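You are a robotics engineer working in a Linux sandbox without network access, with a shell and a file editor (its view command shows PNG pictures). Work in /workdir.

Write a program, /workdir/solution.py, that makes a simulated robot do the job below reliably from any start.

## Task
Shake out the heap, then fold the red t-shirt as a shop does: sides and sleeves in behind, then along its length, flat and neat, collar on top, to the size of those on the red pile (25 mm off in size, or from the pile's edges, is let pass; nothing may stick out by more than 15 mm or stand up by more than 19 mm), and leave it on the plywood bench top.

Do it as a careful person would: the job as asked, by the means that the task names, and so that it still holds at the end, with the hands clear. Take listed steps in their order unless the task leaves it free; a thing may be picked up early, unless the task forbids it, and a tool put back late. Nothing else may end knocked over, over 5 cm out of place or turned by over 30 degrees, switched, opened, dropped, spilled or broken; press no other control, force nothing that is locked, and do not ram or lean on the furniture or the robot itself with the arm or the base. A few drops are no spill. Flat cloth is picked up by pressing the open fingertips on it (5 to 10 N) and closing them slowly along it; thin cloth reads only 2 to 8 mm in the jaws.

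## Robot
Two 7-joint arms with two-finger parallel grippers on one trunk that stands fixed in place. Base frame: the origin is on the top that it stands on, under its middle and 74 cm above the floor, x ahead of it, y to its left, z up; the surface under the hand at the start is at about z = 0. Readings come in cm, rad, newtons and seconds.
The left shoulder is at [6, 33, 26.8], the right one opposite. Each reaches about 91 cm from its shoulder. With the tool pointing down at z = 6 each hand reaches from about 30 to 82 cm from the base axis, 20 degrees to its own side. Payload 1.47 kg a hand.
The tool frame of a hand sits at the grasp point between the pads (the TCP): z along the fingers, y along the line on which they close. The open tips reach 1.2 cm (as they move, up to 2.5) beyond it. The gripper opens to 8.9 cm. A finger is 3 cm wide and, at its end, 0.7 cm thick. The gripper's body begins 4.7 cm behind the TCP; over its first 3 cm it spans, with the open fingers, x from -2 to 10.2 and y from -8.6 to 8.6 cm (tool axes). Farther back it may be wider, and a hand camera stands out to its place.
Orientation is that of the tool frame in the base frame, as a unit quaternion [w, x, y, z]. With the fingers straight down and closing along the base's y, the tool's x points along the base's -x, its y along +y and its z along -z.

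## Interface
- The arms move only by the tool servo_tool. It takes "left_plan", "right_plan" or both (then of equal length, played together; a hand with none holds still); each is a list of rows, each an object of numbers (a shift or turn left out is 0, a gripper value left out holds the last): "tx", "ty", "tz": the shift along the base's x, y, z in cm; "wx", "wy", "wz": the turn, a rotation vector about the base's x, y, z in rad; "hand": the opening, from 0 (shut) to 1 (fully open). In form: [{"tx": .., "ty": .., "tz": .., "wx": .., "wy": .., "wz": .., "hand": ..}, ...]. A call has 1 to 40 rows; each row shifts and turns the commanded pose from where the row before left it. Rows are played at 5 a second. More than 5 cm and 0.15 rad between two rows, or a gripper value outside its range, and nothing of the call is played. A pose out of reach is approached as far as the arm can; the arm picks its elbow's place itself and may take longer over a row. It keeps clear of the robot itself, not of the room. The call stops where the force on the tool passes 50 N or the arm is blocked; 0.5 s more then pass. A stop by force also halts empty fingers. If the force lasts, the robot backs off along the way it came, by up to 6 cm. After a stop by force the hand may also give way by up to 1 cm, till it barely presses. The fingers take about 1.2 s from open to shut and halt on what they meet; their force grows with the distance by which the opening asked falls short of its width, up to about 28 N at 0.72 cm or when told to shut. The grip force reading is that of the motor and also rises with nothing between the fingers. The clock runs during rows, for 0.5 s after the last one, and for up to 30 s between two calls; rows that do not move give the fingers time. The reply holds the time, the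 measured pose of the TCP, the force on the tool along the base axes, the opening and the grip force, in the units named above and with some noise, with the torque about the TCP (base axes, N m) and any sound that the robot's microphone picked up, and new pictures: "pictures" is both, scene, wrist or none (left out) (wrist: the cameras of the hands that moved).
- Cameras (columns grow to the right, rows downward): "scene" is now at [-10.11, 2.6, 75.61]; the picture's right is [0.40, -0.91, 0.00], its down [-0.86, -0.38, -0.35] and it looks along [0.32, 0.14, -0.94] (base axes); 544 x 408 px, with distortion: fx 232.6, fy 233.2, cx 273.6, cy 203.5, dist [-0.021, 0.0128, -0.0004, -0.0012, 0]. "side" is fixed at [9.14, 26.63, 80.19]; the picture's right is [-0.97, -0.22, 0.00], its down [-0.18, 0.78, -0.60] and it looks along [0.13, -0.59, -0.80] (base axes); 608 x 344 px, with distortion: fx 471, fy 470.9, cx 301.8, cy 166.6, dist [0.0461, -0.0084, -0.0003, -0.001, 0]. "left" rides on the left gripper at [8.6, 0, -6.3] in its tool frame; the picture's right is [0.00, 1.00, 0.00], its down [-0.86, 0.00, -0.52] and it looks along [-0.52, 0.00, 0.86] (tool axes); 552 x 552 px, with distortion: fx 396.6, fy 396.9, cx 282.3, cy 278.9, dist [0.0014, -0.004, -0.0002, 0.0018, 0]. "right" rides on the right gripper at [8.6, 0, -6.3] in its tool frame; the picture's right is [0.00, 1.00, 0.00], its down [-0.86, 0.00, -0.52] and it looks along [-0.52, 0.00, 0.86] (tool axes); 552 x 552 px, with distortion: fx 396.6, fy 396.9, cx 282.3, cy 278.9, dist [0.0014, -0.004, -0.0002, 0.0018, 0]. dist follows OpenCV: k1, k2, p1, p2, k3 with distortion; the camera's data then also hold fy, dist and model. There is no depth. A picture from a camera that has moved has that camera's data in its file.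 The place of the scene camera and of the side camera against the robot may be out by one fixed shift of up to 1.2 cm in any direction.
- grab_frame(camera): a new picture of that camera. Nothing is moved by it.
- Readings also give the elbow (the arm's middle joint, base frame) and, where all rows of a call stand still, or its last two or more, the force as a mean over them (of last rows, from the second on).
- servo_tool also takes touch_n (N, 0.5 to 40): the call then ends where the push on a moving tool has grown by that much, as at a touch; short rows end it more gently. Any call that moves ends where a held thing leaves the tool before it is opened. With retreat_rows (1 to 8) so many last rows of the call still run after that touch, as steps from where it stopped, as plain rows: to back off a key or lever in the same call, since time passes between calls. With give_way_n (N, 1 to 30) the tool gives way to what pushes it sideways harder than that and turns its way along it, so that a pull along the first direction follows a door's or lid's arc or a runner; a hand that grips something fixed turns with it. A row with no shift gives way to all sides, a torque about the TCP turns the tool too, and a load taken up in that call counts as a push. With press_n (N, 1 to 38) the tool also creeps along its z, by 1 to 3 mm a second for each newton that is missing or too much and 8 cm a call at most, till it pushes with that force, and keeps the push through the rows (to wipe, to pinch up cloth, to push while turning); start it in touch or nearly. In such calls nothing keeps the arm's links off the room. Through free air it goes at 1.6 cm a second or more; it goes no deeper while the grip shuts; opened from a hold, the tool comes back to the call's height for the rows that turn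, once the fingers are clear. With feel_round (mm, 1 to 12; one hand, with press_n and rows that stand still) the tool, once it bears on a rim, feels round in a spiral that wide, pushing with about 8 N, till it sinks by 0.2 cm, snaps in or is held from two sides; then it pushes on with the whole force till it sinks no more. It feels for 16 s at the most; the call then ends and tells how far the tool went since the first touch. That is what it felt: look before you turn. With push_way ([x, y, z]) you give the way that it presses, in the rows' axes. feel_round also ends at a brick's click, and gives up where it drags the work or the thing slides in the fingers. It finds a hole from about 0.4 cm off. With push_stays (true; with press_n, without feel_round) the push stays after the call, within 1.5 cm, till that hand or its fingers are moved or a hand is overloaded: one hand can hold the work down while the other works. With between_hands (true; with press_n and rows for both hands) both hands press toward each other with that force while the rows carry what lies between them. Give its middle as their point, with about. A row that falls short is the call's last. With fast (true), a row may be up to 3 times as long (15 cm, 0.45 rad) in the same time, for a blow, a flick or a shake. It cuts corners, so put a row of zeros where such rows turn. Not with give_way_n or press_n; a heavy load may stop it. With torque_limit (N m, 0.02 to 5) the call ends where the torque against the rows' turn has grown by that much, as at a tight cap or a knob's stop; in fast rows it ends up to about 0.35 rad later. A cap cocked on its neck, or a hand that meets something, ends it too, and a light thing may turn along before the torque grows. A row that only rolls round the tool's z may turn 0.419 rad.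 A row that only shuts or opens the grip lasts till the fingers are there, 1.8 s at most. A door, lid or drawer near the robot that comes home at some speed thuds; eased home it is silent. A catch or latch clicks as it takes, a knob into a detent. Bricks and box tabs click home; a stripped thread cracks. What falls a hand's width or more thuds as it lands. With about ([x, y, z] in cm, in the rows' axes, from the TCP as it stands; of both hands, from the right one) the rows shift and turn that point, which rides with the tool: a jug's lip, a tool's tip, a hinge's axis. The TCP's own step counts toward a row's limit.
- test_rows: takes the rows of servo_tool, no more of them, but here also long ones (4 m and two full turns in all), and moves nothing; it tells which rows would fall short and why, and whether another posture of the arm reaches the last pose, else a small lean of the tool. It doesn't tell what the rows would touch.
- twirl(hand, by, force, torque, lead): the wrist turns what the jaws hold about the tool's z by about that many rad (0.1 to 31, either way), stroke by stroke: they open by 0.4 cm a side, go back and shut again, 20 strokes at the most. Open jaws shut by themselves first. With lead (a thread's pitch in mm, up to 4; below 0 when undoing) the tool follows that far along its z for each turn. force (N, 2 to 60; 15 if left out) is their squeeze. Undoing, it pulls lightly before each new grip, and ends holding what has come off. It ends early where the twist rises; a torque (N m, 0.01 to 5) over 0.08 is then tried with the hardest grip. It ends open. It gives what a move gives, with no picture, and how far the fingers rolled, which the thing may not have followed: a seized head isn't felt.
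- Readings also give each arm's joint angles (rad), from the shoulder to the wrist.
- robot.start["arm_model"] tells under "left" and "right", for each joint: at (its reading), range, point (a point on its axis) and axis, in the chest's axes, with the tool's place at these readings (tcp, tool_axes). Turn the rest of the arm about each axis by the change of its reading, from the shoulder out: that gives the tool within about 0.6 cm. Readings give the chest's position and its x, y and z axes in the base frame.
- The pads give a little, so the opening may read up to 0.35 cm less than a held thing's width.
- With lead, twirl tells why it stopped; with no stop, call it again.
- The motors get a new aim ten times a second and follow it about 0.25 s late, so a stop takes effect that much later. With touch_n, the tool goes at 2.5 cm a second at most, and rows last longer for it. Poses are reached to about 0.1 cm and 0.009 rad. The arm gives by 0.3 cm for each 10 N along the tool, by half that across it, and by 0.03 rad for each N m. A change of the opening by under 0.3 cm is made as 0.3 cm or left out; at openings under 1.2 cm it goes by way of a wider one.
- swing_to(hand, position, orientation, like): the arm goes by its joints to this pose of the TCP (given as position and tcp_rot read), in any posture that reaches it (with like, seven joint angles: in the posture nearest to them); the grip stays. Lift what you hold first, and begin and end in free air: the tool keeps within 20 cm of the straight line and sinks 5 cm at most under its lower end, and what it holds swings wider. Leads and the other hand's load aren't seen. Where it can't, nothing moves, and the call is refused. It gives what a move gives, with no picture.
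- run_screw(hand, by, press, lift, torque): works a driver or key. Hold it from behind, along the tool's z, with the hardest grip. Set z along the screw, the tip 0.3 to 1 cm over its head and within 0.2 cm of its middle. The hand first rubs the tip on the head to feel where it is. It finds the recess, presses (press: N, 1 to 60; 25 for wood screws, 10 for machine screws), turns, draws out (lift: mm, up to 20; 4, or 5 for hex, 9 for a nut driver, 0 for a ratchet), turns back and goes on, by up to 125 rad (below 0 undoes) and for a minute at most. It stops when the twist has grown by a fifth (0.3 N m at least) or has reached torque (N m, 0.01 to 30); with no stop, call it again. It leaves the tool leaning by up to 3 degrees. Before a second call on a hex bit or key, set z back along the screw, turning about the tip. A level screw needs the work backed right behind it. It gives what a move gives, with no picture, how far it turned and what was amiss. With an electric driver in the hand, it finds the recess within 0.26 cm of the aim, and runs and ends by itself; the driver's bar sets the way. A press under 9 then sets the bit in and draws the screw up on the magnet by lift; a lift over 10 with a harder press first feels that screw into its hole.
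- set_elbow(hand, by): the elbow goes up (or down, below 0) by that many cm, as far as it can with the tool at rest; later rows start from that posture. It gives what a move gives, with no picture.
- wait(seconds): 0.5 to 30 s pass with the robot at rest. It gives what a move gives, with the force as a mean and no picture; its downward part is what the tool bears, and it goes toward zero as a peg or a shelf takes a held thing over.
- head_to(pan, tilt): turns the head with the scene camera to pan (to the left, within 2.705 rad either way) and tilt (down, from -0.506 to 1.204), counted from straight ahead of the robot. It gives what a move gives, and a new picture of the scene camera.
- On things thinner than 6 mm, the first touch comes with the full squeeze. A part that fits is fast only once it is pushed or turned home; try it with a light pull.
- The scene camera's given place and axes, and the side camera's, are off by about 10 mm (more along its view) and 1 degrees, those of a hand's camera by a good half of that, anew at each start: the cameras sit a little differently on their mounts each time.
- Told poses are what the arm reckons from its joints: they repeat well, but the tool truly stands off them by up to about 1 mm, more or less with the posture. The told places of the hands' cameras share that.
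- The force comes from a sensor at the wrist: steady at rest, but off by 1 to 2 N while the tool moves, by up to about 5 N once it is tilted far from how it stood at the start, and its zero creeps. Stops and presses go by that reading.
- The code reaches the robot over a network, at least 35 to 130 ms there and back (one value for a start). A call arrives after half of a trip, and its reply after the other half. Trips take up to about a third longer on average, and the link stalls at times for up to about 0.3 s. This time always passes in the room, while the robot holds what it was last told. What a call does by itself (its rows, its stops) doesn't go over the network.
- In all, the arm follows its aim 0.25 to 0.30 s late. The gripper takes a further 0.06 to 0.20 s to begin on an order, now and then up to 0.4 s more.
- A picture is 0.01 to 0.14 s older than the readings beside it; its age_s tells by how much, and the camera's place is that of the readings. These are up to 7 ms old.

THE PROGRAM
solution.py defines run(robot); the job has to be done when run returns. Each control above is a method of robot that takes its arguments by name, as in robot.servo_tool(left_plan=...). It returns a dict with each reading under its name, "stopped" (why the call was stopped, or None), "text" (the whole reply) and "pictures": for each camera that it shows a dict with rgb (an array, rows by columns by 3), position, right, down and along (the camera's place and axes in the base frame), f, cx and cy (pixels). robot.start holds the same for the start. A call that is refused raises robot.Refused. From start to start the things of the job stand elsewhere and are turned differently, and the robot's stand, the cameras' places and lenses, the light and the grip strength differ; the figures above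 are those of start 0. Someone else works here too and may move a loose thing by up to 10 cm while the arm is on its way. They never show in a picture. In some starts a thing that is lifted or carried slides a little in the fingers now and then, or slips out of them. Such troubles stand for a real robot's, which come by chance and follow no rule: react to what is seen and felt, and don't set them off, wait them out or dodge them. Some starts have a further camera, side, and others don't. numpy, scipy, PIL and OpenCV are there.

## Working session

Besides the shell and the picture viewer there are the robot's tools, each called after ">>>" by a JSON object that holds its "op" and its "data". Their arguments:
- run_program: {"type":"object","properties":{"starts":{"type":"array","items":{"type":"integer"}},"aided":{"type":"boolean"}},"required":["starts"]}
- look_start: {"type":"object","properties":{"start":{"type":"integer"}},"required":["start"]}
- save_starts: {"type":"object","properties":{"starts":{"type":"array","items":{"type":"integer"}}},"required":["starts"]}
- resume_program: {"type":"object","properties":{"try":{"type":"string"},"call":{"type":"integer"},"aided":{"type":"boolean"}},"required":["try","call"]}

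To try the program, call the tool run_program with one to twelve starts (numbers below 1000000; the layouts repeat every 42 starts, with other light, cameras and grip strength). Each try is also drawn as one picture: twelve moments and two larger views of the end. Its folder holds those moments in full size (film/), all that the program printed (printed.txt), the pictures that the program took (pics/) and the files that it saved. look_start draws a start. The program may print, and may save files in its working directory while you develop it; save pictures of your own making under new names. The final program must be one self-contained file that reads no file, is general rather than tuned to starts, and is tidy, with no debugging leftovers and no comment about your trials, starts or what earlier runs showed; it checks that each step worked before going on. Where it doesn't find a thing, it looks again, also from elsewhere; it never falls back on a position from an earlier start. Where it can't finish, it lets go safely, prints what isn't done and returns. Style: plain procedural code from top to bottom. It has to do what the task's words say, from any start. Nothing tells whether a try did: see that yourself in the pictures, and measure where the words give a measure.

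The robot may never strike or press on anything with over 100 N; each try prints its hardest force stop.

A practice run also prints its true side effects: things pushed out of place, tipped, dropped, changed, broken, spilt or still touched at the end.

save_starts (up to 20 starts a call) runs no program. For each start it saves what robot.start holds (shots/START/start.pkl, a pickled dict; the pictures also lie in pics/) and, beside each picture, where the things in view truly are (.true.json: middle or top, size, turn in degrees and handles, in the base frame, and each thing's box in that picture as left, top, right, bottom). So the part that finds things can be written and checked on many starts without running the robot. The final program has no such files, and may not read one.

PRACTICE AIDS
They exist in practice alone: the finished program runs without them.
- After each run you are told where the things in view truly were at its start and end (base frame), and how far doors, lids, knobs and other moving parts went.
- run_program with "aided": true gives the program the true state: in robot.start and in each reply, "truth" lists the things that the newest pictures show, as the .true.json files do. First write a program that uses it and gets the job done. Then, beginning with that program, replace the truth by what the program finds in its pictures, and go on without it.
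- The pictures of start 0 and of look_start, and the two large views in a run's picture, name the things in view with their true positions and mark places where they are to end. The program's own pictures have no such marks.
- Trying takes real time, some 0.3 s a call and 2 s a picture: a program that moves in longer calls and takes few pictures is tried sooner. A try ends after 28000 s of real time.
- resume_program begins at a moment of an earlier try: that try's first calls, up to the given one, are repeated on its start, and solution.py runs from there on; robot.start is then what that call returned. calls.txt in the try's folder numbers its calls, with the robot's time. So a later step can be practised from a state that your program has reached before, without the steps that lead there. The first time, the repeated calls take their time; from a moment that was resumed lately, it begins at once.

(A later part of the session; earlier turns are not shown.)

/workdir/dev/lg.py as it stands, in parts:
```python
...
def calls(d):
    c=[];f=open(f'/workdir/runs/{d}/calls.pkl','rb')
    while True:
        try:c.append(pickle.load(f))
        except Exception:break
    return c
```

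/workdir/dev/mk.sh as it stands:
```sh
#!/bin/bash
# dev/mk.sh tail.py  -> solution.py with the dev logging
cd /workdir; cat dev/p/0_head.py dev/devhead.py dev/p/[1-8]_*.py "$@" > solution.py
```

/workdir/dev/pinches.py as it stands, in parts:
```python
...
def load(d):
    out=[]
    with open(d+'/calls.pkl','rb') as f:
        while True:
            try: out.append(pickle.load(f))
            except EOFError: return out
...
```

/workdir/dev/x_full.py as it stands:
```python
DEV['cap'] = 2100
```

```bash
cd /workdir; for s in 46 52 53; do echo "== $s"; grep '^#' runs/031_start$s/log.txt | awk '{print $1,$2,$3,$5,$6,$7,$8}' | cut -c1-90 | sed 's/<.*//' | paste -sd' ' | fold -w 220; done; python3 dev/flow.py 031 '46 48 50 52 53 67'
```

```text
== 46
#0 [ 0 0.4] 0.0 start  #1 [ 7 0.5] 3.4 swing_to swing #2 [ 13 0.5] 7.2 swing_to swing #3 [ 21 0.5] 9.1 6rows look_round #4 [ 29 0.6] 11.0 6rows look_round #5 [ 37 0.6] 12.9 6rows look_round #6 [ 46 0.7] 14.9 6rows look_r
ound #7 [ 55 1.0] 17.2 6rows look_closely #8 [ 60 1.0] 18.7 4rows look_closely #9 [ 69 1.1] 20.9 7rows look_closely #10 [ 73 1.2] 22.4 4rows look_closely #11 [ 78 1.8] 25.7 5rows carry_basket #12 [ 81 1.9] 27.2 4rows car
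ry_basket #13 [ 86 1.9] 30.4 13rows carry_basket #14 [ 90 1.9] 33.1 1rows carry_basket #15 [ 106 2.0] 39.4 24rows carry_basket #16 [ 113 2.0] 41.6 10rows carry_basket #17 [ 119 2.0] 45.0 6rows carry_basket #18 [ 127 2.1]
 46.7 4rows look_closely #19 [ 130 2.1] 48.2 4rows look_closely #20 [ 136 2.8] 50.2 head_to fold_shirt #21 [ 142 2.8] 53.6 10rows look_down #22 [ 287 3.4] 57.4 13rows pinch #23 [ 361 3.5] 58.7 set_elbow pinch #24 [ 653 3
.6] 65.0 4rows pinch #25 [ 731 3.7] 66.6 3rows pinch #26 [ 1181 5.0] 76.0 37rows look_at #27 [ 1322 5.1] 78.6 9rows pinch #28 [ 1472 5.2] 81.5 4rows pinch #29 [ 2074 6.7] 93.2 7rows put_down #30 [ 2112 6.8] 95.0 set_elbo
w tidy_up #31 [ 2192 6.8] 99.2 12rows tidy_up #32 [ 2199 6.9] 101.2 6rows look_closely #33 [ 2203 6.9] 102.7 4rows look_closely #34 [ 2206 7.4] 105.0 5rows carry_basket #35 [ 2208 7.4] 106.5 3rows carry_basket #36 [ 2212
 7.4] 109.8 13rows carry_basket #37 [ 2214 7.4] 111.6 1rows carry_basket #38 [ 2236 7.5] 116.9 23rows carry_basket #39 [ 2301 7.6] 119.2 10rows carry_basket #40 [ 2315 7.6] 121.9 6rows carry_basket #41 [ 2321 7.7] 124.2 
4rows look_closely #42 [ 2325 7.7] 125.7 4rows look_closely #43 [ 2328 8.3] 128.3 3rows tidy_up
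== 52
#0 [ 0 0.3] 0.0 start  #1 [ 7 0.4] 3.5 swing_to swing #2 [ 16 0.4] 7.1 swing_to swing #3 [ 26 0.4] 9.2 6rows look_round #4 [ 35 0.5] 11.2 6rows look_round #5 [ 42 0.5] 13.2 6rows look_round #6 [ 49 0.6] 15.1 6rows look_r
ound #7 [ 59 0.8] 18.5 8rows look_closely #8 [ 64 0.9] 20.9 4rows look_closely #9 [ 66 1.0] 22.5 set_elbow look_closely #10 [ 74 1.1] 25.4 7rows look_closely #11 [ 78 1.1] 27.0 4rows look_closely #12 [ 83 1.6] 29.3 5rows
 carry_basket #13 [ 87 1.6] 31.5 3rows carry_basket #14 [ 94 1.6] 34.8 13rows carry_basket #15 [ 97 1.6] 36.7 1rows carry_basket #16 [ 114 1.8] 43.3 25rows carry_basket #17 [ 119 1.8] 45.1 10rows carry_basket #18 [ 125 1
.8] 48.6 6rows carry_basket #19 [ 136 1.9] 50.2 4rows look_closely #20 [ 144 1.9] 51.7 4rows look_closely #21 [ 150 2.4] 53.6 head_to fold_shirt #22 [ 160 2.5] 57.1 10rows look_down #23 [ 274 3.0] 61.5 10rows pinch #24 [
 420 3.1] 64.2 4rows pinch #25 [ 888 4.4] 74.6 39rows look_at #26 [ 990 4.5] 77.8 8rows pinch #27 [ 1316 4.7] 84.1 4rows pinch #28 [ 1394 4.7] 85.8 3rows pinch #29 [ 1854 6.0] 96.2 36rows look_at #30 [ 1898 6.0] 97.6 set
_elbow pinch #31 [ 1987 6.1] 100.8 8rows pinch #32 [ 2065 6.1] 103.7 4rows pinch #33 [ 2200 6.5] 107.5 12rows shake_by_ends #34 [ 2310 6.6] 111.9 25rows draw_taut #35 [ 2428 7.0] 116.2 16rows carry #36 [ 2463 7.0] 117.7 
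set_elbow draw_taut #37 [ 2530 7.1] 119.8 12rows draw_taut #38 [ 2588 7.4] 123.8 11rows carry #39 [ 2623 7.5] 128.9 14rows look_down #40 [ 2626 7.6] 130.7 1rows look_down #41 [ 2629 7.8] 134.1 8rows tidy_up #42 [ 2633 7.
9] 136.6 5rows look_closely #43 [ 2636 7.9] 138.2 4rows look_closely #44 [ 2639 8.5] 141.0 4rows carry_basket #45 [ 2641 8.5] 143.3 4rows carry_basket #46 [ 2643 8.5] 146.5 12rows carry_basket #47 [ 2646 8.5] 148.2 1rows
 carry_basket #48 [ 2655 8.6] 153.8 24rows carry_basket #49 [ 2671 8.6] 155.8 10rows carry_basket #50 [ 2678 8.6] 158.4 6rows carry_basket #51 [ 2683 8.7] 160.1 5rows look_closely #52 [ 2686 8.7] 161.6 4rows look_closely
 #53 [ 2689 9.1] 164.2 3rows tidy_up
== 53
#0 [ 0 0.4] 0.0 start  #1 [ 5 0.4] 3.4 swing_to swing #2 [ 11 0.4] 7.1 swing_to swing #3 [ 20 0.4] 9.1 6rows look_round #4 [ 29 0.5] 11.0 6rows look_round #5 [ 36 0.6] 12.8 6rows look_round #6 [ 44 0.6] 14.7 6rows look_r
ound #7 [ 55 0.8] 17.9 8rows look_closely #8 [ 61 0.9] 20.1 4rows look_closely #9 [ 67 1.0] 21.7 4rows look_closely #10 [ 71 1.1] 23.1 4rows look_closely #11 [ 77 1.6] 26.0 5rows carry_basket #12 [ 80 1.6] 28.2 4rows car
ry_basket #13 [ 85 1.6] 31.5 13rows carry_basket #14 [ 88 1.6] 33.3 1rows carry_basket #15 [ 134 1.7] 39.4 23rows carry_basket #16 [ 139 1.7] 40.8 10rows carry_basket #17 [ 145 1.8] 43.6 6rows carry_basket #18 [ 155 1.8]
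 45.8 4rows look_closely #19 [ 161 1.9] 47.2 4rows look_closely #20 [ 172 2.3] 49.0 head_to fold_shirt #21 [ 183 2.4] 52.5 11rows look_down #22 [ 188 2.9] 54.2 set_elbow pinch #23 [ 304 3.0] 57.0 10rows pinch #24 [ 486 3
.1] 60.0 4rows pinch #25 [ 1108 4.4] 72.3 11rows look_down #26 [ 1115 5.0] 74.6 9rows look_down #27 [ 1120 5.6] 77.1 2rows pinch #28 [ 1197 5.6] 80.3 9rows pinch #29 [ 1350 5.7] 83.5 4rows pinch #30 [ 1766 6.9] 92.2 35ro
ws look_at #31 [ 1832 7.0] 94.7 9rows pinch #32 [ 1928 7.1] 97.6 4rows pinch #33 [ 2301 8.2] 107.4 36rows look_at #34 [ 2373 8.3] 110.5 8rows pinch #35 [ 2455 8.3] 113.5 4rows pinch #36 [ 2569 8.7] 117.4 11rows shake_by_
ends #37 [ 2599 8.7] 122.0 20rows draw_taut #38 [ 2634 9.1] 125.9 15rows carry #39 [ 2641 9.1] 127.3 set_elbow draw_taut #40 [ 2650 9.1] 128.9 5rows draw_taut #41 [ 2681 9.4] 132.3 9rows carry #42 [ 2705 9.5] 137.4 14row
s look_down #43 [ 2706 9.5] 138.8 set_elbow look_down #44 [ 2709 9.6] 140.7 2rows look_down #45 [ 2718 10.0] 143.8 10rows pinch #46 [ 2777 10.0] 148.4 4rows pinch #47 [ 2864 10.4] 155.3 25rows carry #48 [ 2891 10.4] 157.
9 14rows draw_taut #49 [ 2912 10.6] 160.0 7rows carry #50 [ 2937 10.7] 162.8 8rows look_at #51 [ 2957 10.7] 165.6 10rows pinch #52 [ 3015 10.8] 171.9 4rows pinch #53 [ 3029 10.8] 173.7 3rows pinch #54 [ 3085 11.3] 179.9 
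26rows carry #55 [ 3102 11.3] 181.4 14rows draw_taut #56 [ 3146 11.5] 184.4 11rows carry #57 [ 3204 11.6] 190.3 13rows look_down #58 [ 3207 11.7] 192.0 1rows look_down #59 [ 3210 11.9] 194.4 8rows tidy_up #60 [ 3215 12.0
] 196.9 5rows look_closely #61 [ 3219 12.0] 199.1 4rows look_closely #62 [ 3222 12.5] 201.8 4rows carry_basket #63 [ 3224 12.5] 203.0 3rows carry_basket #64 [ 3227 12.5] 206.1 12rows carry_basket #65 [ 3232 12.5] 208.4 1
rows carry_basket #66 [ 3242 12.6] 213.3 21rows carry_basket #67 [ 3255 12.6] 215.1 10rows carry_basket #68 [ 3263 12.6] 217.7 6rows carry_basket #69 [ 3267 12.7] 220.2 5rows look_closely #70 [ 3270 12.7] 222.4 4rows loo
k_closely #71 [ 3273 13.2] 224.7 2rows tidy_up
===== 46
  
  #21@54 cuts [(0, 0.07, 0.0), (0, 0.0, 0.0), (0, 0.0, 0.0)]
   g:H1 14.4 g:H1 2.3 
  @82 MISHAP servo_tool was refused: the controller broke the call off; the robot may have moved
   
  end 128 real 2328
===== 48
  
  #21@48 cuts [(0, 0.0, 0.7), (0, 0.0, 0.0), (0, 0.0, 0.0)]
   g:H0 7.1 g:S1 3.7 g:H0 1.7 L75.1@2.5 L78.8@5.2 
  #37@114 cuts [(0, 0.0, 0.0), (0, 0.0, 0.0), (0, 0.0, 0.0)]
  @114 MISHAP the shoulders were not found
   
  end 150 real 2638
===== 50
  
  #21@53 cuts [(0, 0.0, 0.0), (0, 0.0, 0.0), (0, 0.0, 0.0)]
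   g:S1 4.5 
  @60 MISHAP servo_tool was refused: the controller broke the call off; the robot may have moved
  #24@72 cuts [(65, 0.75, 0.4), (0, 0.16, 0.3), (0, 0.59, 0.0)]
   g:S0 3.7 g:H1 2.7 g:S0 2.3 L55.2@1.6 L58.4@4.5 
  #43@148 cuts [(0, 0.28, 0.0), (0, 0.31, 0.0), (0, 0.0, 0.0)]
  @148 MISHAP the shoulders were not found
   
  end 181 real 2894
===== 52
  
  #22@57 cuts [(0, 0.0, 0.0), (0, 0.0, 0.0), (0, 0.0, 0.0)]
   g:H0 7.2 g:S1 10.6 g:H0 1.9 L72.3@2.2 L75.2@4.4 
  #40@131 cuts [(79, 0.77, 0.0), (74, 0.75, 0.0), (0, 0.48, 1.8)]
  @131 MISHAP the shoulders were not found
   
  end 164 real 2689
===== 53
  
  #21@52 cuts [(0, 0.0, 0.0), (0, 0.0, 0.0), (0, 0.0, 0.0)]
   g:H0 4.8 
  @60 MISHAP servo_tool was refused: the controller broke the call off; the robot may have moved
  #25@72 cuts [(0, 0.01, 0.0), (0, 0.05, 0.0), (0, 0.53, 0.0)]
  @72 MISHAP an arm has no room
  #26@75 cuts [(0, 0.01, 0.0), (0, 0.07, 0.0), (0, 0.53, 0.0)]
   g:S1 7.4 g:H0 2.3 g:S1 2.1 L80.0@2.4 L81.9@4.1 
  #44@141 cuts [(110, 0.64, 7.1), (78, 0.83, 0.6), (67, 0.6, 0.0)]
   shoulders [30. -2.j 54.-33.j] 1.5 0.0 L45.0@3.7 g:H1 3.3 L56.8@10.4 
  #58@192 spread fits 0.95 off 2.1 area 1899 length 53.3 rib 1.2 False
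  @192 MISHAP the shirt does not lie spread out
   
  end 225 real 3273
===== 67
  
  #21@52 cuts [(0, 0.0, 0.0), (0, 0.0, 0.0), (0, 0.0, 0.0)]
   g:S1 2.2 
  @60 MISHAP servo_tool was refused: the controller broke the call off; the robot may have moved
  #24@72 cuts [(64, 0.69, 0.0), (0, 0.03, 0.0), (0, 0.04, 0.0)]
   g:S0 9.5 g:S1 3.3 g:H0 1.2 L77.6@2.8 L81.3@5.7 
  #41@143 cuts [(85, 0.85, 0.0), (66, 0.76, 0.0), (0, 0.45, 7.6)]
  @143 MISHAP the shoulders were not found
   
  end 179 real 2893
```

```bash
cd /workdir; cat dev/res.sh; for s in 52 46 48; do echo == $s; grep -n '^#' runs/030_start$s/log.txt | grep -E 'lay_strip|fold_length' | cut -c1-120; done; cat runs/030_start52/calls.txt | sed -n '66,76p' | cut -c1-150
```

```text
#!/bin/bash
# dev/res.sh RUN_startS CALL_FOR_ROOM 'python body' : builds a resume program
cd /workdir; python3 - "$@" <<'PY'
import sys,pickle,base64,re,textwrap
run,n,body=sys.argv[1],int(sys.argv[2]),sys.argv[3]
with open(f'/workdir/runs/{run}/calls.pkl','rb') as f:
    while True:
        r=pickle.load(f)
        if r['n']>=n and r['ROOM']: break
s=open('/workdir/dev/x_full.py').read()
s=s+f'''def run(robot):
    import base64
    robot = Logged(robot)
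    NOW.update(robot.start)
    ROOM.update(_pickle.loads(base64.b64decode({base64.b64encode(pickle.dumps(r['ROOM']))!r})))
    DEV['pics'] = 'none'
'''+textwrap.indent(body,'    ')+'\n'
open('/tmp/x_res.py','w').write(s)
PY
dev/mk.sh /tmp/x_res.py; python3 -m py_compile solution.py
== 52
333:#96 [ 4175 cpu 14.6] 317.1 set_elbow pinch<lift_by_fold<lay_strip<fold_sides   
335:#97 [ 4177 cpu 14.6] 318.4 set_elbow pinch<lift_by_fold<lay_strip<fold_sides   
337:#98 [ 4193 cpu 14.6] 322.0 10rows pinch<lift_by_fold<lay_strip<fold_sides   
340:#99 [ 4267 cpu 14.7] 328.3 4rows pinch<lift_by_fold<lay_strip<fold_sides   
343:#100 [ 4289 cpu 14.7] 330.0 3rows pinch<lift_by_fold<lay_strip<fold_sides   
345:#101 [ 4356 cpu 15.0] 335.4 22rows carry<shake<lift_by_fold<lay_strip   
350:#102 [ 4372 cpu 15.1] 337.2 14rows draw_taut<shake<lift_by_fold<lay_strip stopped in row 6 (left hand): the force on
354:#103 [ 4400 cpu 15.3] 340.1 9rows carry<lay_strip<fold_sides<fold_shirt   
359:#104 [ 4434 cpu 15.4] 343.4 12rows carry<lay_strip<fold_sides<fold_shirt   
364:#105 [ 4465 cpu 15.5] 346.8 12rows look_down<find_shirt<lay_strip<fold_sides   
370:#106 [ 4481 cpu 15.7] 349.9 11rows pinch<fold_length<fold_shirt   
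373:#107 [ 4584 cpu 15.8] 356.2 4rows pinch<fold_length<fold_shirt   
376:#108 [ 4612 cpu 15.8] 358.2 3rows pinch<fold_length<fold_shirt   
378:#109 [ 4668 cpu 16.0] 362.4 13rows carry<fold_length<fold_shirt   
383:#110 [ 4689 cpu 16.1] 366.7 17rows look_down<find_shirt<fold_length<fold_shirt   
== 46
287:#82 [ 3333 cpu 12.3] 272.2 10rows pinch<lift_by_fold<lay_strip<fold_sides   
290:#83 [ 3437 cpu 12.3] 278.5 4rows pinch<lift_by_fold<lay_strip<fold_sides   
293:#84 [ 3465 cpu 12.4] 280.2 3rows pinch<lift_by_fold<lay_strip<fold_sides   
296:#85 [ 3569 cpu 12.7] 285.4 22rows carry<shake<lift_by_fold<lay_strip   
301:#86 [ 3597 cpu 12.7] 287.1 set_elbow draw_taut<shake<lift_by_fold<lay_strip   
303:#87 [ 3626 cpu 12.7] 288.9 15rows draw_taut<shake<lift_by_fold<lay_strip stopped in row 6 (left hand): the force on 
307:#88 [ 3673 cpu 13.0] 291.6 9rows carry<lay_strip<fold_sides<fold_shirt   
312:#89 [ 3726 cpu 13.1] 294.6 11rows carry<lay_strip<fold_sides<fold_shirt   
317:#90 [ 3763 cpu 13.1] 297.7 12rows look_down<find_shirt<lay_strip<fold_sides   
323:#91 [ 3774 cpu 13.3] 300.7 11rows pinch<fold_length<fold_shirt   
326:#92 [ 3899 cpu 13.4] 307.0 4rows pinch<fold_length<fold_shirt   
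329:#93 [ 3941 cpu 13.4] 309.6 3rows pinch<fold_length<fold_shirt   
332:#94 [ 4037 cpu 13.6] 313.7 12rows carry<fold_length<fold_shirt   
337:#95 [ 4063 cpu 13.7] 319.1 19rows look_down<find_shirt<fold_length<fold_shirt   
== 48
282:#80 [ 3738 cpu 13.3] 257.5 9rows pinch<lift_by_fold<lay_strip<fold_sides   
285:#81 [ 3789 cpu 13.3] 260.7 4rows pinch<lift_by_fold<lay_strip<fold_sides   
288:#82 [ 3884 cpu 13.6] 264.9 17rows carry<shake<lift_by_fold<lay_strip   
293:#83 [ 3907 cpu 13.6] 266.9 14rows draw_taut<shake<lift_by_fold<lay_strip stopped in row 7 (right hand): the force on
297:#84 [ 3940 cpu 13.9] 269.3 8rows carry<lay_strip<fold_sides<fold_shirt   
302:#85 [ 3986 cpu 14.0] 272.4 12rows carry<lay_strip<fold_sides<fold_shirt   
307:#86 [ 4008 cpu 14.0] 276.3 12rows look_down<find_shirt<lay_strip<fold_sides   
313:#87 [ 4029 cpu 14.2] 280.3 12rows pinch<fold_length<fold_shirt  WARN {'l clash': 5.6, 'r clash': 5.6} 
316:#88 [ 4124 cpu 14.3] 286.5 4rows pinch<fold_length<fold_shirt  WARN {'l clash': 2.3, 'r clash': 2.3} 
319:#89 [ 4157 cpu 14.3] 288.2 3rows pinch<fold_length<fold_shirt  WARN {'l clash': 2.2, 'r clash': 2.2} 
322:#90 [ 4246 cpu 14.5] 291.5 13rows carry<fold_length<fold_shirt   
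327:#91 [ 4274 cpu 14.6] 294.8 13rows look_down<find_shirt<fold_length<fold_shirt  WARN {'l basket/12': 1.4} 
66 220.9 s servo_tool
67 223.1 s set_elbow
68 225.8 s servo_tool
69 228.7 s servo_tool
70 232.7 s servo_tool
71 234.1 s set_elbow
72 235.1 s servo_tool
73 238.0 s servo_tool
74 241.3 s servo_tool
75 248.2 s servo_tool
76 249.9 s servo_tool
```

```bash
cd /workdir; for d in runs/0*; do n=$(basename $d | cut -c1-3); echo $n; done | uniq -c | paste -sd' '; for d in runs/0*; do n=$(basename $d | cut -c1-3); if [ $(ls -d runs/${n}_* | wc -l) -le 1 ]; then echo "$d $(date -r $d/calls.txt +%H:%M) $(head -2 $d/calls.txt | tr '\n' '|') $(grep -m1 '^#0' $d/log.txt 2>/dev/null| cut -c1-50) $(grep '^#' $d/log.txt 2>/dev/null| sed -n '2p' | cut -c1-80)  $(ls $d | tr '\n' ' ')"; fi; done | cut -c1-260
```

```text
      1 004       1 005       4 006       8 007      12 008      12 009      12 010      10 011      12 012       1 013       1 014      12 015      12 016      12 017       1 018       1 019       1 020       1 021       1 022       1 023       1 024       1 025       1 026       1 027       8 028      12 029      12 030       6 031
runs/004_start11      pics 
runs/005_start1 00:00 1 1.3 s head_to|2 4.1 s servo_tool|    calls.txt film film.png pics printed.txt solution.py 
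runs/013_start1 00:00 1 8.6 s wait|2 17.1 s wait|    calls.txt film film.png pics printed.txt solution.py 
runs/014_start2 00:00 1 8.6 s wait|2 17.2 s wait|    calls.txt film film.png pics printed.txt solution.py 
runs/018_start2 00:00 1 3.7 s swing_to|2 7.2 s swing_to| #0 [    0 cpu 0.8] 168.2 start    #1 [    8 cpu 0.9] 172.1 12rows pinch<lift_by_fold<fold_sides     calls.pkl calls.txt film film.png log.txt pics printed.txt solution.py 
runs/019_start2 00:00 1 3.7 s swing_to|2 7.2 s swing_to| #0 [    0 cpu 0.5] 168.2 start    #1 [    9 cpu 0.6] 172.1 12rows pinch<lift_by_fold<fold_sides     calls.pkl calls.txt film film.png log.txt pics printed.txt solution.py 
runs/020_start2 00:00 1 3.7 s swing_to|2 7.2 s swing_to| #0 [    0 cpu 0.3] 168.2 start    #1 [    9 cpu 0.4] 172.1 12rows pinch<lift_by_fold<fold_sides     calls.pkl calls.txt film film.png log.txt pics printed.txt solution.py 
runs/021_start2 00:00 1 3.7 s swing_to|2 7.2 s swing_to| #0 [    0 cpu 0.3] 168.2 start    #1 [    9 cpu 0.3] 172.1 12rows pinch<lift_by_fold<fold_sides     calls.pkl calls.txt film film.png log.txt pics printed.txt solution.py 
runs/022_start2 00:00 1 3.7 s swing_to|2 7.2 s swing_to| #0 [    0 cpu 0.3] 168.2 start    #1 [   10 cpu 0.4] 172.1 12rows pinch<lift_by_fold<turn_over     calls.pkl calls.txt film film.png log.txt pics printed.txt solution.py 
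runs/023_start2 00:00 1 3.7 s swing_to|2 7.2 s swing_to| #0 [    0 cpu 0.4] 190.7 start    #1 [    3 cpu 0.4] 192.4 5rows look_down<find_shirt     calls.pkl calls.txt film film.png log.txt pics printed.txt solution.py 
runs/024_start2 00:00 1 3.7 s swing_to|2 7.2 s swing_to| #0 [    0 cpu 0.4] 211.1 start    #1 [   13 cpu 0.4] 214.8 11rows      calls.pkl calls.txt film film.png log.txt pics printed.txt solution.py 
runs/025_start2 00:00 1 3.7 s swing_to|2 7.2 s swing_to| #0 [    0 cpu 0.3] 168.2 start    #1 [    4 cpu 0.3] 171.7 10rows look_down<find_shirt     calls.pkl calls.txt film film.png log.txt pics printed.txt solution.py 
runs/026_start2 00:00 1 3.7 s swing_to|2 7.2 s swing_to| #0 [    0 cpu 0.3] 211.1 start    #1 [    4 cpu 0.3] 214.2 8rows hm     calls.pkl calls.txt film film.png log.txt pics printed.txt solution.py 
runs/027_start2 00:00 1 3.7 s swing_to|2 7.2 s swing_to| #0 [    0 cpu 0.4] 196.8 start    #1 [    3 cpu 0.5] 199.3 5rows look_down<find_shirt     calls.pkl calls.txt film film.png log.txt pics printed.txt solution.py date: runs/004_start11/calls.txt: No such file or directory
head: cannot open 'runs/004_start11/calls.txt' for reading: No such file or directory
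```

```bash
cd /workdir; for n in 018 019 020 021 022 023 024 025 026 027; do d=runs/${n}_start2; echo "== $n: total calls $(wc -l < $d/calls.txt); $(grep '^#' $d/log.txt | awk '{print $1,$(NF>6?5:5),$6,$7,$8}' | sed 's/<.*//' | paste -sd' ' | cut -c1-420)"; grep -E 'measured|^    T' $d/log.txt | sed -n '1p;$p' | cut -c1-260; done; grep -n -E '168\.2|190\.7|211\.1|196\.8' runs/02[2-7]_start2/calls.txt
```

```text
== 018: total calls 64; #0 0.8] 168.2 start  #1 0.9] 172.1 12rows pinch #2 0.9] 175.4 4rows pinch #3 1.2] 180.4 20rows carry #4 1.2] 183.8 10rows carry #5 1.3] 186.7 11rows carry #6 1.3] 190.6 12rows look_down #7 1.4] 194.0 9rows pinch #8 1.5] 200.2 4rows pinch #9 1.7] 206.5 26rows carry #10 1.8] 211.3 16rows look_down
    T [[32.4, -39.0, 0.9], [54.5, -31.3, 1.7], [46.6, 21.4, 1.4], [23.1, 11.6, 0.1]] neck [51.6, 27.1, 0.2] open 0.69 top 4.9 box  
  measured [37.3 36.2  2.7] turn 88.0 spreads [[-3.1, -2.2, 1.1, 1.8], [-2.0, -1.2, 1.4, 1.7], [-5.3, -4.3, 1.1, 1.6], [-3.1, -2.6, 2.2, 2.7]]
== 019: total calls 68; #0 0.5] 168.2 start  #1 0.6] 172.1 12rows pinch #2 0.6] 175.2 4rows pinch #3 1.1] 180.3 20rows carry #4 1.1] 183.8 10rows carry #5 1.2] 187.6 11rows carry #6 1.3] 191.5 12rows look_down #7 1.4] 195.7 13rows pinch #8 1.5] 202.0 4rows pinch #9 1.6] 205.1 8rows carry #10 1.7] 209.7 19rows look_down #11 1.8] 213.8 13rows pinch #12 1.9] 220.1 4rows pinch #13 2.1] 224.1 15rows carry #14 2.2] 228.9 16rows look_down
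    T [[32.4, -39.0, 0.9], [54.5, -31.3, 1.7], [46.6, 21.4, 1.4], [23.1, 11.6, 0.1]] neck [51.6, 27.1, 0.2] open 0.69 top 4.9 box  
  measured [37.3 28.5  2.6] turn 93.4 spreads [[-8.1, -1.0, 1.3, 1.8], [-0.5, -0.5, 0.2, 0.3], [-1.5, -0.9, 2.3, 2.6], [-0.8, -0.5, 0.3, 0.5]]
== 020: total calls 64; #0 0.3] 168.2 start  #1 0.4] 172.1 12rows pinch #2 0.4] 175.2 4rows pinch #3 0.9] 180.4 20rows carry #4 1.0] 183.9 10rows carry #5 1.0] 186.9 11rows carry #6 1.1] 190.1 12rows look_down #7 1.3] 193.4 9rows pinch #8 1.3] 199.7 4rows pinch #9 1.5] 202.9 11rows carry #10 1.6] 207.9 17rows look_down
    T [[32.4, -39.0, 0.9], [54.5, -31.3, 1.7], [46.6, 21.4, 1.4], [23.1, 11.6, 0.1]] neck [51.6, 27.1, 0.2] open 0.69 top 4.9 box  
  measured [38.  35.5  2.9] turn 93.9 spreads [[-11.1, -2.3, 1.5, 2.1], [-2.9, -1.8, 0.7, 0.8], [-2.1, -1.6, 1.1, 1.2], [-4.2, -3.3, 2.5, 2.9]]
== 021: total calls 64; #0 0.3] 168.2 start  #1 0.3] 172.1 12rows pinch #2 0.3] 175.4 4rows pinch #3 0.7] 180.4 20rows carry #4 0.7] 183.9 10rows carry #5 0.8] 187.6 11rows carry #6 0.9] 190.7 12rows look_down #7 1.0] 193.2 9rows pinch #8 1.0] 199.5 4rows pinch #9 1.1] 203.1 10rows carry #10 1.2] 207.8 16rows look_down
    T [[32.4, -39.0, 0.9], [54.5, -31.3, 1.7], [46.6, 21.4, 1.4], [23.1, 11.6, 0.1]] neck [51.6, 27.1, 0.2] open 0.69 top 4.9 box  
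  measured [37.8 30.6  1.2] turn 92.9 spreads [[-2.7, -1.3, 1.3, 2.0], [-0.5, -0.4, 0.2, 0.3], [-1.1, -0.8, 0.9, 1.2], [-1.4, -1.2, 0.2, 0.3]]
== 022: total calls 66; #0 0.3] 168.2 start  #1 0.4] 172.1 12rows pinch #2 0.4] 175.2 4rows pinch #3 0.8] 180.8 22rows carry #4 0.8] 184.1 13rows carry #5 0.9] 188.1 12rows look_down #6 1.0] 189.8 1rows look_down #7 1.2] 192.8 10rows pinch #8 1.2] 196.0 4rows pinch #9 1.4] 199.4 13rows carry #10 1.4] 203.2 11rows look_down #11 1.5] 207.2 11rows pinch #12 1.6] 209.9 4rows pinch
    T [[32.4, -39.0, 0.9], [54.5, -31.3, 1.7], [46.6, 21.4, 1.4], [23.1, 11.6, 0.1]] neck [51.6, 27.1, 0.2] open 0.69 top 4.9 box  
  measured [67.5 29.3  1.2] turn 88.2 spreads [[-1.7, -0.8, 1.1, 1.6], [-0.4, -0.3, 1.1, 1.2], [-1.6, -0.6, 0.3, 0.4], [-1.4, -0.2, 0.3, 0.5]]
== 023: total calls 66; #0 0.4] 190.7 start  #1 0.4] 192.4 5rows look_down #2 0.6] 195.8 9rows pinch #3 0.6] 202.1 4rows pinch #4 0.8] 206.2 12rows carry #5 0.9] 211.1 17rows look_down #6 1.0] 214.6 10rows 
    T [[33.3, -35.4, 0.2], [46.9, -31.7, 0.2], [35.9, 20.7, 0.1], [47.8, 19.2, 0.5]] neck [39.6, 32.3, 0.2] open 0.53 top 2.9 box [[27.1, 30.7, 1.3], [27.0, -34.9, 0.5], [55.6, -32.2, 1.3], [54.2, 32.1, 1.0]] 
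  measured [37.8 28.7  2.3] turn 87.7 spreads [[-17.8, -0.8, 1.5, 1.6], [-1.1, -0.5, 0.3, 0.4], [-0.6, -0.2, 1.9, 2.3], [-0.8, -0.6, 0.2, 0.2]]
== 024: total calls 79; #0 0.4] 211.1 start  #1 0.4] 214.8 11rows  #2 0.4] 216.1 set_elbow  #3 0.5] 217.3 3rows  #4 0.5] 219.0 5rows  #5 0.5] 221.3 8rows WARN #6 0.5] 222.5 3rows WARN #7 0.5] 224.2 5rows WARN #8 0.6] 226.7 9rows WARN #9 0.6] 228.0 3rows  #10 0.6] 229.7 5rows WARN #11 0.7] 231.9 8rows  #12 0.7] 233.2 3rows  #13 0.7] 234.9 5rows WARN #14 0.8] 239.6 18rows look_down
    T [[35.7, -28.6, 0.1], [47.8, -26.8, 0.1], [37.9, -14.6, 0.1], [50.5, -17.4, 0.6]] neck [43.3, -3.8, 0.2] open 0.31 top 4.2 box [[30.5, -4.7, 1.2], [29.6, -39.3, 1.6], [57.1, -39.0, 1.7], [57.6, -5.1, 1.0]] 
    T [[35.7, -28.6, 0.2], [47.7, -26.9, 0.1], [38.0, -14.5, 0.1], [50.6, -17.2, 0.5]] neck [43.3, -3.8, 0.2] open 0.31 top 3.7 box [[30.4, -4.8, 1.2], [28.6, -38.2, 0.8], [57.1, -39.1, 1.2], [57.8, -5.0, 1.0]] 
== 025: total calls 70; #0 0.3] 168.2 start  #1 0.3] 171.7 10rows look_down #2 0.5] 174.8 10rows pinch #3 0.5] 179.9 6rows pinch #4 1.0] 184.9 20rows carry #5 1.0] 186.3 set_elbow carry #6 1.0] 189.8 10rows carry #7 1.1] 192.9 12rows carry #8 1.1] 196.8 12rows look_down #9 1.3] 200.6 11rows pinch #10 1.4] 208.2 6rows pinch #11 1.5] 211.0 10rows carry #12 1.6] 215.4 17rows look_down #13 1.9] 224.4 40rows pat_flat #14 1.9] 228.9 15rows pat_fl
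    T [[32.4, -39.0, 0.9], [54.5, -31.3, 1.7], [46.6, 21.4, 1.4], [23.1, 11.6, 0.1]] neck [51.6, 27.1, 0.2] open 0.69 top 4.9 box  
  measured {'middle': (40.9-21.1j), 'along': (-0.03+1j), 'length': 37.0, 'width': 30.2, 'beyond': 1.0, 'collar': 0.99, 'rib': 2.9000000953674316, 'creases': 9.800000190734863} taper 3.2 neck (16.7+0.7j) spreads [[-1.7, -1.0, 1.3, 1.9], [-1.5, -0.9, 0.7, 1.0], 
== 026: total calls 109; #0 0.3] 211.1 start  #1 0.3] 214.2 8rows hm #2 0.4] 215.7 4rows hm #3 0.4] 218.0 4rows hm #4 0.4] 221.2 12rows pats #5 0.5] 222.8 1rows pats #6 0.5] 225.9 8rows pats #7 0.5] 227.0 1rows pats #8 0.6] 229.3 8rows pats #9 0.6] 230.3 1rows pats #10 0.6] 232.6 8rows pats #11 0.6] 234.3 1rows pats #12 0.7] 236.6 8rows pats #13 0.7] 238.2 1rows pats #14 0.7] 240.5 8rows pats #15 0.7] 241.5 1rows pats #16 0.8] 243.8 8rows pa
    T [[35.7, -28.6, 0.1], [47.8, -26.8, 0.1], [37.9, -14.6, 0.1], [50.5, -17.4, 0.6]] neck [43.3, -3.8, 0.2] open 0.31 top 4.2 box [[30.5, -4.7, 1.2], [29.6, -39.3, 1.6], [57.1, -39.0, 1.7], [57.6, -5.1, 1.0]] 
    T [[35.8, -28.7, 0.1], [47.9, -26.9, 0.1], [37.9, -14.7, 0.1], [50.6, -17.2, 0.5]] neck [43.2, -3.9, 0.2] open 0.32 top 3.5 box [[30.3, -5.0, 1.2], [29.7, -39.8, 1.7], [57.2, -39.3, 1.4], [57.6, -4.9, 1.0]] 
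== 027: total calls 95; #0 0.4] 196.8 start  #1 0.5] 199.3 5rows look_down #2 0.7] 202.4 11rows pinch #3 0.7] 209.7 6rows pinch #4 0.9] 213.8 12rows carry #5 1.0] 218.0 15rows look_down #6 1.2] 221.8 swing_to swing #7 1.2] 224.7 7rows feel_out #8 1.2] 225.8 2rows feel_out #9 1.3] 227.0 2rows feel_out #10 1.3] 228.1 2rows feel_out #11 1.3] 229.3 2rows feel_out #12 4.8] 241.4 40rows pat_flat #13 4.8] 244.1 10rows pat_flat #14 4.8] 246.9 7rows
    T [[36.3, -34.7, 0.2], [47.5, -32.6, 0.2], [36.8, 19.4, 0.1], [42.8, 20.9, 0.9]] neck [38.9, 31.8, 0.2] open 0.55 top 2.8 box [[25.0, 29.4, 0.6], [27.7, -35.4, 0.5], [54.9, -33.6, 0.2], [54.1, 31.3, 0.2]] 
  measured {'middle': (41.4-20.5j), 'along': (-0.03+1j), 'length': 38.1, 'width': 30.0, 'beyond': 0.6, 'collar': 1.0, 'rib': 2.799999952316284, 'creases': 9.300000190734863} taper 3.2 neck (17.3+0.7j) spreads [[-1.9, -0.9, 1.2, 1.7], [-1.5, -1.0, 0.2, 0.3], [-
runs/022_start2/calls.txt:54:54 168.2 s servo_tool
runs/023_start2/calls.txt:54:54 168.2 s servo_tool
runs/023_start2/calls.txt:60:60 190.7 s servo_tool
runs/023_start2/calls.txt:65:65 211.1 s servo_tool
runs/024_start2/calls.txt:54:54 168.2 s servo_tool
runs/024_start2/calls.txt:60:60 190.7 s servo_tool
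runs/024_start2/calls.txt:65:65 211.1 s servo_tool
runs/025_start2/calls.txt:54:54 168.2 s servo_tool
runs/025_start2/calls.txt:62:62 196.8 s servo_tool
runs/026_start2/calls.txt:54:54 168.2 s servo_tool
runs/026_start2/calls.txt:60:60 190.7 s servo_tool
runs/026_start2/calls.txt:65:65 211.1 s servo_tool
runs/027_start2/calls.txt:54:54 168.2 s servo_tool
runs/027_start2/calls.txt:62:62 196.8 s servo_tool
```

```bash
cd /workdir; cat dev/p/3_survey.py; python3 - <<'E'
import pickle
with open('runs/027_start2/calls.pkl','rb') as f:
    while True:
        r=pickle.load(f)
        if r['ROOM']: break
R=r['ROOM']; print(r['n'],{k:(v if k not in('arms','shirt') else '..') for k,v in R.items()})
E
```

```text
# ---------------------------------------------------------------- the bench and the things on it

def look_round(robot, height):
    """Pictures of the whole bench from the hands' cameras."""
    pictures = []
    for eye, target in (((50, 24), (34, 8)), ((48, 32), (24, 55)), ((50, 33), (52, 72)), ((52, 26), (68, 16))):
        leg = {hand: view_pose(hand, (eye[0], eye[1] * SIDE[hand], height), (target[0], target[1] * SIDE[hand], 0)) for hand in HANDS}
        pictures += move(robot, dict(leg, open=dict.fromkeys(HANDS, 0.0), rows=6), pictures="wrist").values()
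    return pictures


def open_ahead(pictures, far):
    """Whether two pictures agree on a floor beyond the bench's far edge; if not, a wall is taken to stand there."""
    floor = grid(np.arange(far + 25, far + 90), np.arange(-40, 40), -74.0)
    layers = [sample(picture, brightness(picture), floor) for picture in pictures]
    layers = [cv2.GaussianBlur(layer, (7, 7), 1.5) for layer in layers]
    layers = [layer - cv2.blur(layer, (11, 1)) for layer in layers]
    both = np.isfinite(layers[0] + layers[1])
    log('  floor', both.sum(), np.corrcoef(layers[0][both], layers[1][both])[0, 1].round(2), layers[0][both].std().round(4))  # DEV
    return both.sum() > 500 and np.corrcoef(layers[0][both], layers[1][both])[0, 1] > 0.5


def find_things(pictures):
    """Note the bench's edges, and return roughly where the heap, the pile and the basket (or None) are."""
    ROOM["wood"] = {picture["name"]: np.percentile(warmth(picture)[:320][red(picture)[:320] == 0], 65) for picture in pictures[:2]}
    points = grid(np.arange(-10, 90, 0.5), np.arange(-110, 110, 0.5), 0.0)
    x, y = points[..., 0], points[..., 1]
    greys, reds = merged(pictures, grey, points), merged(pictures, red, points)
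    top = blobs(cleaned((greys < 0.3) | (np.isnan(greys) & (x < 25) & (abs(y) < 48)), 7), 4000)
    if not top:
        raise Mishap("the bench was not seen")
    far = np.percentile(np.where(top[0], x, 0).max(0)[abs(y[0]) < 40], 60)
    spans = [np.percentile(y[top[0] & (abs(x - strip) < 4)], [0.5, 99.5]) for strip in (4.0, far - 6)]
    ends = np.array([max(spans[0][0], spans[1][0]), min(spans[0][1], spans[1][1])])
    ROOM.update(far=far, ends=ends, open_ahead=open_ahead(pictures[-2:], far))
    ROOM["low"][1], ROOM["high"][1] = ends
    ROOM["low"][0], ROOM["high"][0] = (-19.0, far + 40) if ROOM["open_ahead"] else (-32.0, far - 0.5)
    on_bench = (x < far - 1.5) & (y > ends[0] + 1) & (y < ends[1] - 1)
    cloths = [points[blob] for blob in blobs(cleaned((reds > 0.5) & on_bench, 7), 800)[:2]]
    if len(cloths) < 2:
        raise Mishap("the heap and the pile were not both seen")
    heap, pile = sorted(cloths, key=len)
    baskets = blobs(cleaned((greys > 0.6) & on_bench & (x > 10), 21), 800)
    DEV['maps'] = greys, reds  # DEV
    return heap, pile, points[baskets[0]] if baskets else None


def measure_pile(pictures, near):
    """The rectangle of the pile's top, at the height where two pictures agree best on its outline."""
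    xs, ys, heights = near[0] + np.arange(-30, 30, 0.3), near[1] + np.arange(-26, 26, 0.3), np.arange(1.0, 10.0, 0.4)
    masks = [red(picture) for picture in pictures]
    layers = [np.array([sample(picture, mask, grid(xs, ys, z)) for picture, mask in zip(pictures, masks)]) for z in heights]
    best = int(np.argmin([np.nanmean(abs(layer[0] - layer[1])) for layer in layers]))
    parts = blobs(cleaned((layers[best] > 0.5).any(0) & ~(layers[best] < 0.5).any(0), 11), 3000)
    if not parts:
        raise Mishap("the pile was not seen from close by")
    points = grid(xs, ys, heights[best])
    part = min(parts, key=lambda part: np.linalg.norm(points[part].mean(0)[:2] - near[:2]))
    return dict(rectangle(points[part]), top=heights[best])


def look_closely(robot, near, level=0.0, height=55.0):
    """Two pictures of a place on the bench from above."""
    hand = "left" if near[1] > 0 else "right"
    outward = unit((near - shoulder_of(hand)) * [1, 1, 0])
    eye = at_height(near + outward * max(6.0, 44.0 - np.linalg.norm((near - shoulder_of(hand))[:2])), height)
    p, R = view_pose(hand, eye, at_height(near, level + 5.0))
    aside = 6.0 * np.cross(UP, outward)
    first = move(robot, {hand: (p + aside, R), OTHER[hand]: rest_pose(OTHER[hand]), "open": {hand: 0.0}}, pictures="wrist")
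    return [first[hand], move(robot, {hand: (p - aside, R), "rows": 4}, pictures="wrist")[hand]]


def survey(robot, height):
    """Find the bench, the heap, the pile and the basket, and measure the pile."""
    heap, pile, basket = find_things(look_round(robot, height))
    log('  bench', ROOM['far'], ROOM['ends'], ROOM['open_ahead'], 'heap', heap.mean(0), len(heap), 'pile', pile.mean(0), len(pile), 'basket', None if basket is None else basket.mean(0))  # DEV
    pile_side = int(pile[:, 1].mean() > heap[:, 1].mean())
    beyond = ROOM["ends"][1 - pile_side] + np.array([4.0, 60.0]) * (1 - 2 * pile_side)
    set_box("beyond", np.c_[[-20.0, 90.0], beyond], 6.0)
    set_box("beside", np.c_[[20.0, 90.0], beyond + 2 * (1 - 2 * pile_side)], 36.0)
    set_box("further", np.c_[[-20.0, 90.0], beyond + 10 * (1 - 2 * pile_side)], 45.0)
    ROOM["high" if pile_side == 0 else "low"][1] = beyond[1]
    set_box("shirt", heap, 15.0, 1.0)
    ROOM["shirt"] = flat(heap)
    ROOM["pile"] = measure_pile(look_closely(robot, pile.mean(0)), pile.mean(0))
    set_box("pile", ROOM["pile"]["corners"], ROOM["pile"]["top"] + 3.0, 1.0)
    ROOM["basket"] = None if basket is None else {"foot": basket.mean(0)}
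    log('  pile', {k: np.round(v, 1).tolist() for k, v in ROOM['pile'].items() if k != 'corners'}, '\n  basket', {k: np.round(v, 2).tolist() for k, v in (ROOM['basket'] or {}).items() if k != 'corners'}, '\n ', [(t['centre'], t['yaw']) for t in (truth('folded'), truth('washing')) if t])  # DEV


def plan_work():
    """Choose where the shirt is spread, the hand on the collar's side, and between which limits the last fold is to end.

    The folded shirt ends where its hem lay, next to the pile and clear of the basket's place.
    """
    basket, taken = ROOM["basket"], np.r_[ROOM["boxes"]["pile"], ROOM["boxes"].get("basket", ROOM["boxes"]["pile"])]
    low, high = taken.min(0), taken.max(0)
    side = np.sign(ROOM["ends"].sum() - low[1] - high[1])
    first, last = (high[1] + 3, ROOM["ends"][1] - 2) if side > 0 else (low[1] - 3, ROOM["ends"][0] + 2)
    size = ROOM["pile"]["length"] + 1.7, ROOM["pile"]["width"] + 0.4
    clear = side * (side * basket["corners"][:, 1]).min() if basket else last
    ROOM.update(free=sorted([first, last]), size=size, collar=HANDS[int(side < 0)],
                middle=between(0.0, sorted([first + 5.5 * side, last]), LENGTH / 2 + 1) - 1.5 * side,
                last=np.array([first + side, clear - side * (size[0] + 2.5)])[::int(side)],
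                lay_end=ROOM["far"] - 3.5 if ROOM["open_ahead"] else min(ROOM["far"] - 9.0, 63.0))
    log('  work', {k: np.round(ROOM[k], 1).tolist() for k in ('free', 'size', 'middle', 'lay_end', 'last')})  # DEV


# ---------------------------------------------------------------- making room

def find_basket(robot, near):
    """The middle of the basket's foot, on the bench or on the pile, and its long axis. The search begins at near."""
    size = np.round(BASKET[1::-1] / 0.5).astype(int)
    for height in (55.0, 60.0, 51.0):
        pictures, finds = look_closely(robot, near, near[2], height), []
        for level, R in product(np.r_[0.0, 3.0:ROOM["pile"]["top"] + 3.0:1.2], turn_about(UP, np.radians(np.arange(-90, 90, 3)))):
            points = at_height(near, level) + grid(np.arange(-28, 28, 0.5), np.arange(-26, 26, 0.5), BASKET[2]) @ R.T
            layer = np.nan_to_num(merged(pictures, greyness, points) - 0.5)
            sums = [cv2.boxFilter(layer, -1, (size + more).tolist(), normalize=False, borderType=cv2.BORDER_CONSTANT) for more in (-6, 0, 6)]
            contrast = (2 * sums[1] - sums[0] - sums[2]) / (6 * size.sum())
            finds.append((contrast.max(), points.reshape(-1, 3)[contrast.argmax()] - BASKET[2] * UP, R[:, 0]))
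        contrast, foot, axis = max(finds, key=lambda find: find[0])
        log('  basket at', round(contrast, 2), foot, np.degrees(np.arctan2(axis[1], axis[0])).round(), (truth('washing') or {}).get('centre'))  # DEV
        if contrast > 0.56 and abs(flat(foot - near)) < 9.0:
            return foot, axis
        near = foot
    raise Mishap("the basket was not seen")


def basket_way(pivot, foot, goal):
    """Where the basket's foot goes on an arc round pivot, as near to goal as the arm reaches, a little above what lies beneath."""
    half = np.ptp(ROOM["basket"]["corners"], axis=0) / 2
    ends = flat([foot, goal]) - pivot
    count = int(abs(ends[1] - ends[0]) / 5.0) + 2
    arc = pivot + np.minimum(np.linspace(*abs(ends), count), 69.5) * np.exp(1j * np.linspace(*np.angle(ends), count))
    way = solid(arc, 2.5)
    way[1:-1, 0] = np.clip(way[1:-1, 0], min(foot[0], goal[0]), max(ROOM["far"] - half[0] - 4.0, foot[0], goal[0]))
    steps = np.r_[0, np.cumsum(abs(np.diff(flat(way))))]
    for name in ("pile", "shirt"):
        low, high = ROOM["boxes"][name]
        above = ((way[:, :2] + half > low[:2]) & (way[:, :2] - half < high[:2])).all(1)
        for step in steps[above]:
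            way[:, 2] = np.maximum(way[:, 2], high[2] + 2.0 - 0.7 * over(abs(steps - step) - 7.0))
    return np.r_[[foot], way, [at_height(way[-1], goal[2] + 2.5)]]


def carry_basket(robot, axis, goal):
    """Take the basket by its rim, set the middle of its foot on goal, and note how far it got."""
    basket, foot = ROOM["basket"], ROOM["basket"]["foot"]
    choices = []
    for hand, side, turn in np.ndindex(2, 2, 2):
        hand, rim, jaws = HANDS[hand], (1 - 2 * side) * np.cross(UP, axis), (1 - 2 * turn) * np.cross(UP, axis)
        R = np.array([np.cross(UP, jaws), jaws, -UP]).T
        grip = rim * (BASKET[1] / 2 - 0.6) + (BASKET[2] - 2.1) * UP
        way = basket_way(flat(shoulder_of(hand) - grip), foot, goal)
        cost, _, joints = strain(hand, way + grip, np.broadcast_to(R, (len(way), 3, 3)))
        choices.append((cost.max() + 0.2 * abs(joints[:, 6]).max() + 2 * abs(flat(way[-1] - goal)), hand, way + grip, R))
    cost, hand, places, R = min(choices, key=lambda choice: choice[0])
    log('  basket choices', [round(float(c[0]), 1) for c in choices], hand, 'way', np.round(places[::2]).tolist(), 'short', abs(flat(places[-1] - places[0] + foot - goal)).round(1))  # DEV
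    aside = easy_pose(OTHER[hand], (40.0, -34.0 * SIDE[hand], 62.0))
    move(robot, {hand: (places[0] + 18 * UP, R), OTHER[hand]: aside, "open": {hand: 5.0}})
    move(robot, {hand: (places[0] + 6 * UP, R), "step": 4.0})
    move(robot, {hand: (places[0], R), "step": 0.5}, touch_n=8.0)
    if NOW["stopped"] or not (move(robot, {"open": {hand: 0.0}}) or holds(hand)):
        raise Mishap("the basket's rim was missed")
    basket["lifted"] = True
    try:
        move(robot, *[{hand: (p, R), "step": step} for p, step in zip(places[1:], [4.0] + [8.0] * (len(places) - 3) + [3.0])])
        move(robot, {hand: shifted(hand, -5.0 * UP), "step": 0.5}, touch_n=7.0)
    finally:
        basket["foot"] = foot + pose(hand)[0] - places[0]
    log('  set down at', basket['foot'])  # DEV
    inward = unit((shoulder_of(hand) - pose(hand)[0]) * [1, 1, 0])
    move(robot, {"open": {hand: 5.0}, "rows": 3}, *[{hand: shifted(hand, by), "step": 6.0} for by in (6 * UP, 15 * UP + 6 * inward)])


def move_basket(robot, goal, near_enough):
    """Bring the basket to goal. Its home is where it was last found standing before it was first lifted."""
    basket = ROOM["basket"]
    for _ in range(5):
        try:
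            basket["foot"], axis = find_basket(robot, basket["foot"])
            if np.linalg.norm((basket["foot"] - goal)[:2]) < near_enough:
                return
            if "lifted" not in basket:
                corners = flat(basket["foot"]) + flat(axis) * (BASKET[0] * np.array([1, 1, -1, -1]) + BASKET[1] * np.array([1j, -1j, -1j, 1j])) / 2
                basket.update(home=basket["foot"], corners=solid(corners)[:, :2])
            carry_basket(robot, axis, goal)
        except Mishap as mishap:
            print("Trying again:", mishap)
            log('MISHAP', mishap)  # DEV
            hand = min(HANDS, key=lambda hand: tips(hand)[2])
            if holds(hand):
                move(robot, {hand: shifted(hand, -12.0 * UP), "step": 0.5}, touch_n=7.0)
            move(robot, *release())
    raise Mishap("the basket could not be moved")
1 {'arms': '..', 'rounds': 0, 'missed': [], 'low': array([-32.    , -95.7875,  -0.5   ]), 'high': array([ 73.5, 101.5, 200. ]), 'boxes': {'pole': (array([-12.,  -4.,   0.]), array([ 6.,  4., 80.])), 'beyond': (array([-20. ,  45.5, -10. ]), array([ 90. , 101.5,   6. ])), 'further': (array([-20. ,  55.5, -10. ]), array([ 90. , 111.5,  45. ])), 'pile': (array([ -4.14370918, -85.40513611, -10.        ]), array([ 35.86642075, -51.87123108,   6.8       ])), 'basket': (array([ -0.47630778, -80.94691302, -10.        ]), array([ 31.70405111, -55.28585269,  11.7       ]))}, 'wood': {'right': np.float64(0.12319171561135187), 'left': np.float64(0.11657094160715738)}, 'far': np.float64(74.0), 'ends': array([-95.7875,  41.5   ]), 'open_ahead': np.False_, 'heap': np.complex128(16.46216657593903-10.96516058791508j), 'pile': {'middle': array([ 15.86135578, -68.63818359,   0.        ]), 'axis': array([0.9943592 , 0.10606495, 0.        ]), 'length':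 np.float64(35.24405828946562), 'width': np.float64(27.953425158086176), 'corners': array([[ -3.14370918, -56.60939026],
       [ -0.17883301, -84.40513611],
       [ 34.86642075, -80.66697693],
       [ 31.90154457, -52.87123108]]), 'top': np.float64(3.7999999999999994)}, 'basket': {'middle': array([33.22549438, 14.89887023,  0.        ]), 'axis': array([ 0.99693838, -0.0781912 ,  0.        ]), 'length': np.float64(30.44767320888599), 'width': np.float64(23.351813445788295), 'corners': array([[17.13531494,  4.44908047],
       [47.48976898,  2.0683403 ],
       [49.31567383, 25.34865952],
       [18.96121979, 27.72940063]]), 'top': np.float64(8.400000000000004)}, 'free': [np.float64(-48.87123107910156), np.float64(39.5)], 'size': (np.float64(37.04405828946562), np.float64(28.453425158086176)), 'collar': 'left', 'middle': 0.0, 'last': array([-47.87123108, -37.17571799]), 'lay_end': 63.0, 'shirt': '..'}
```

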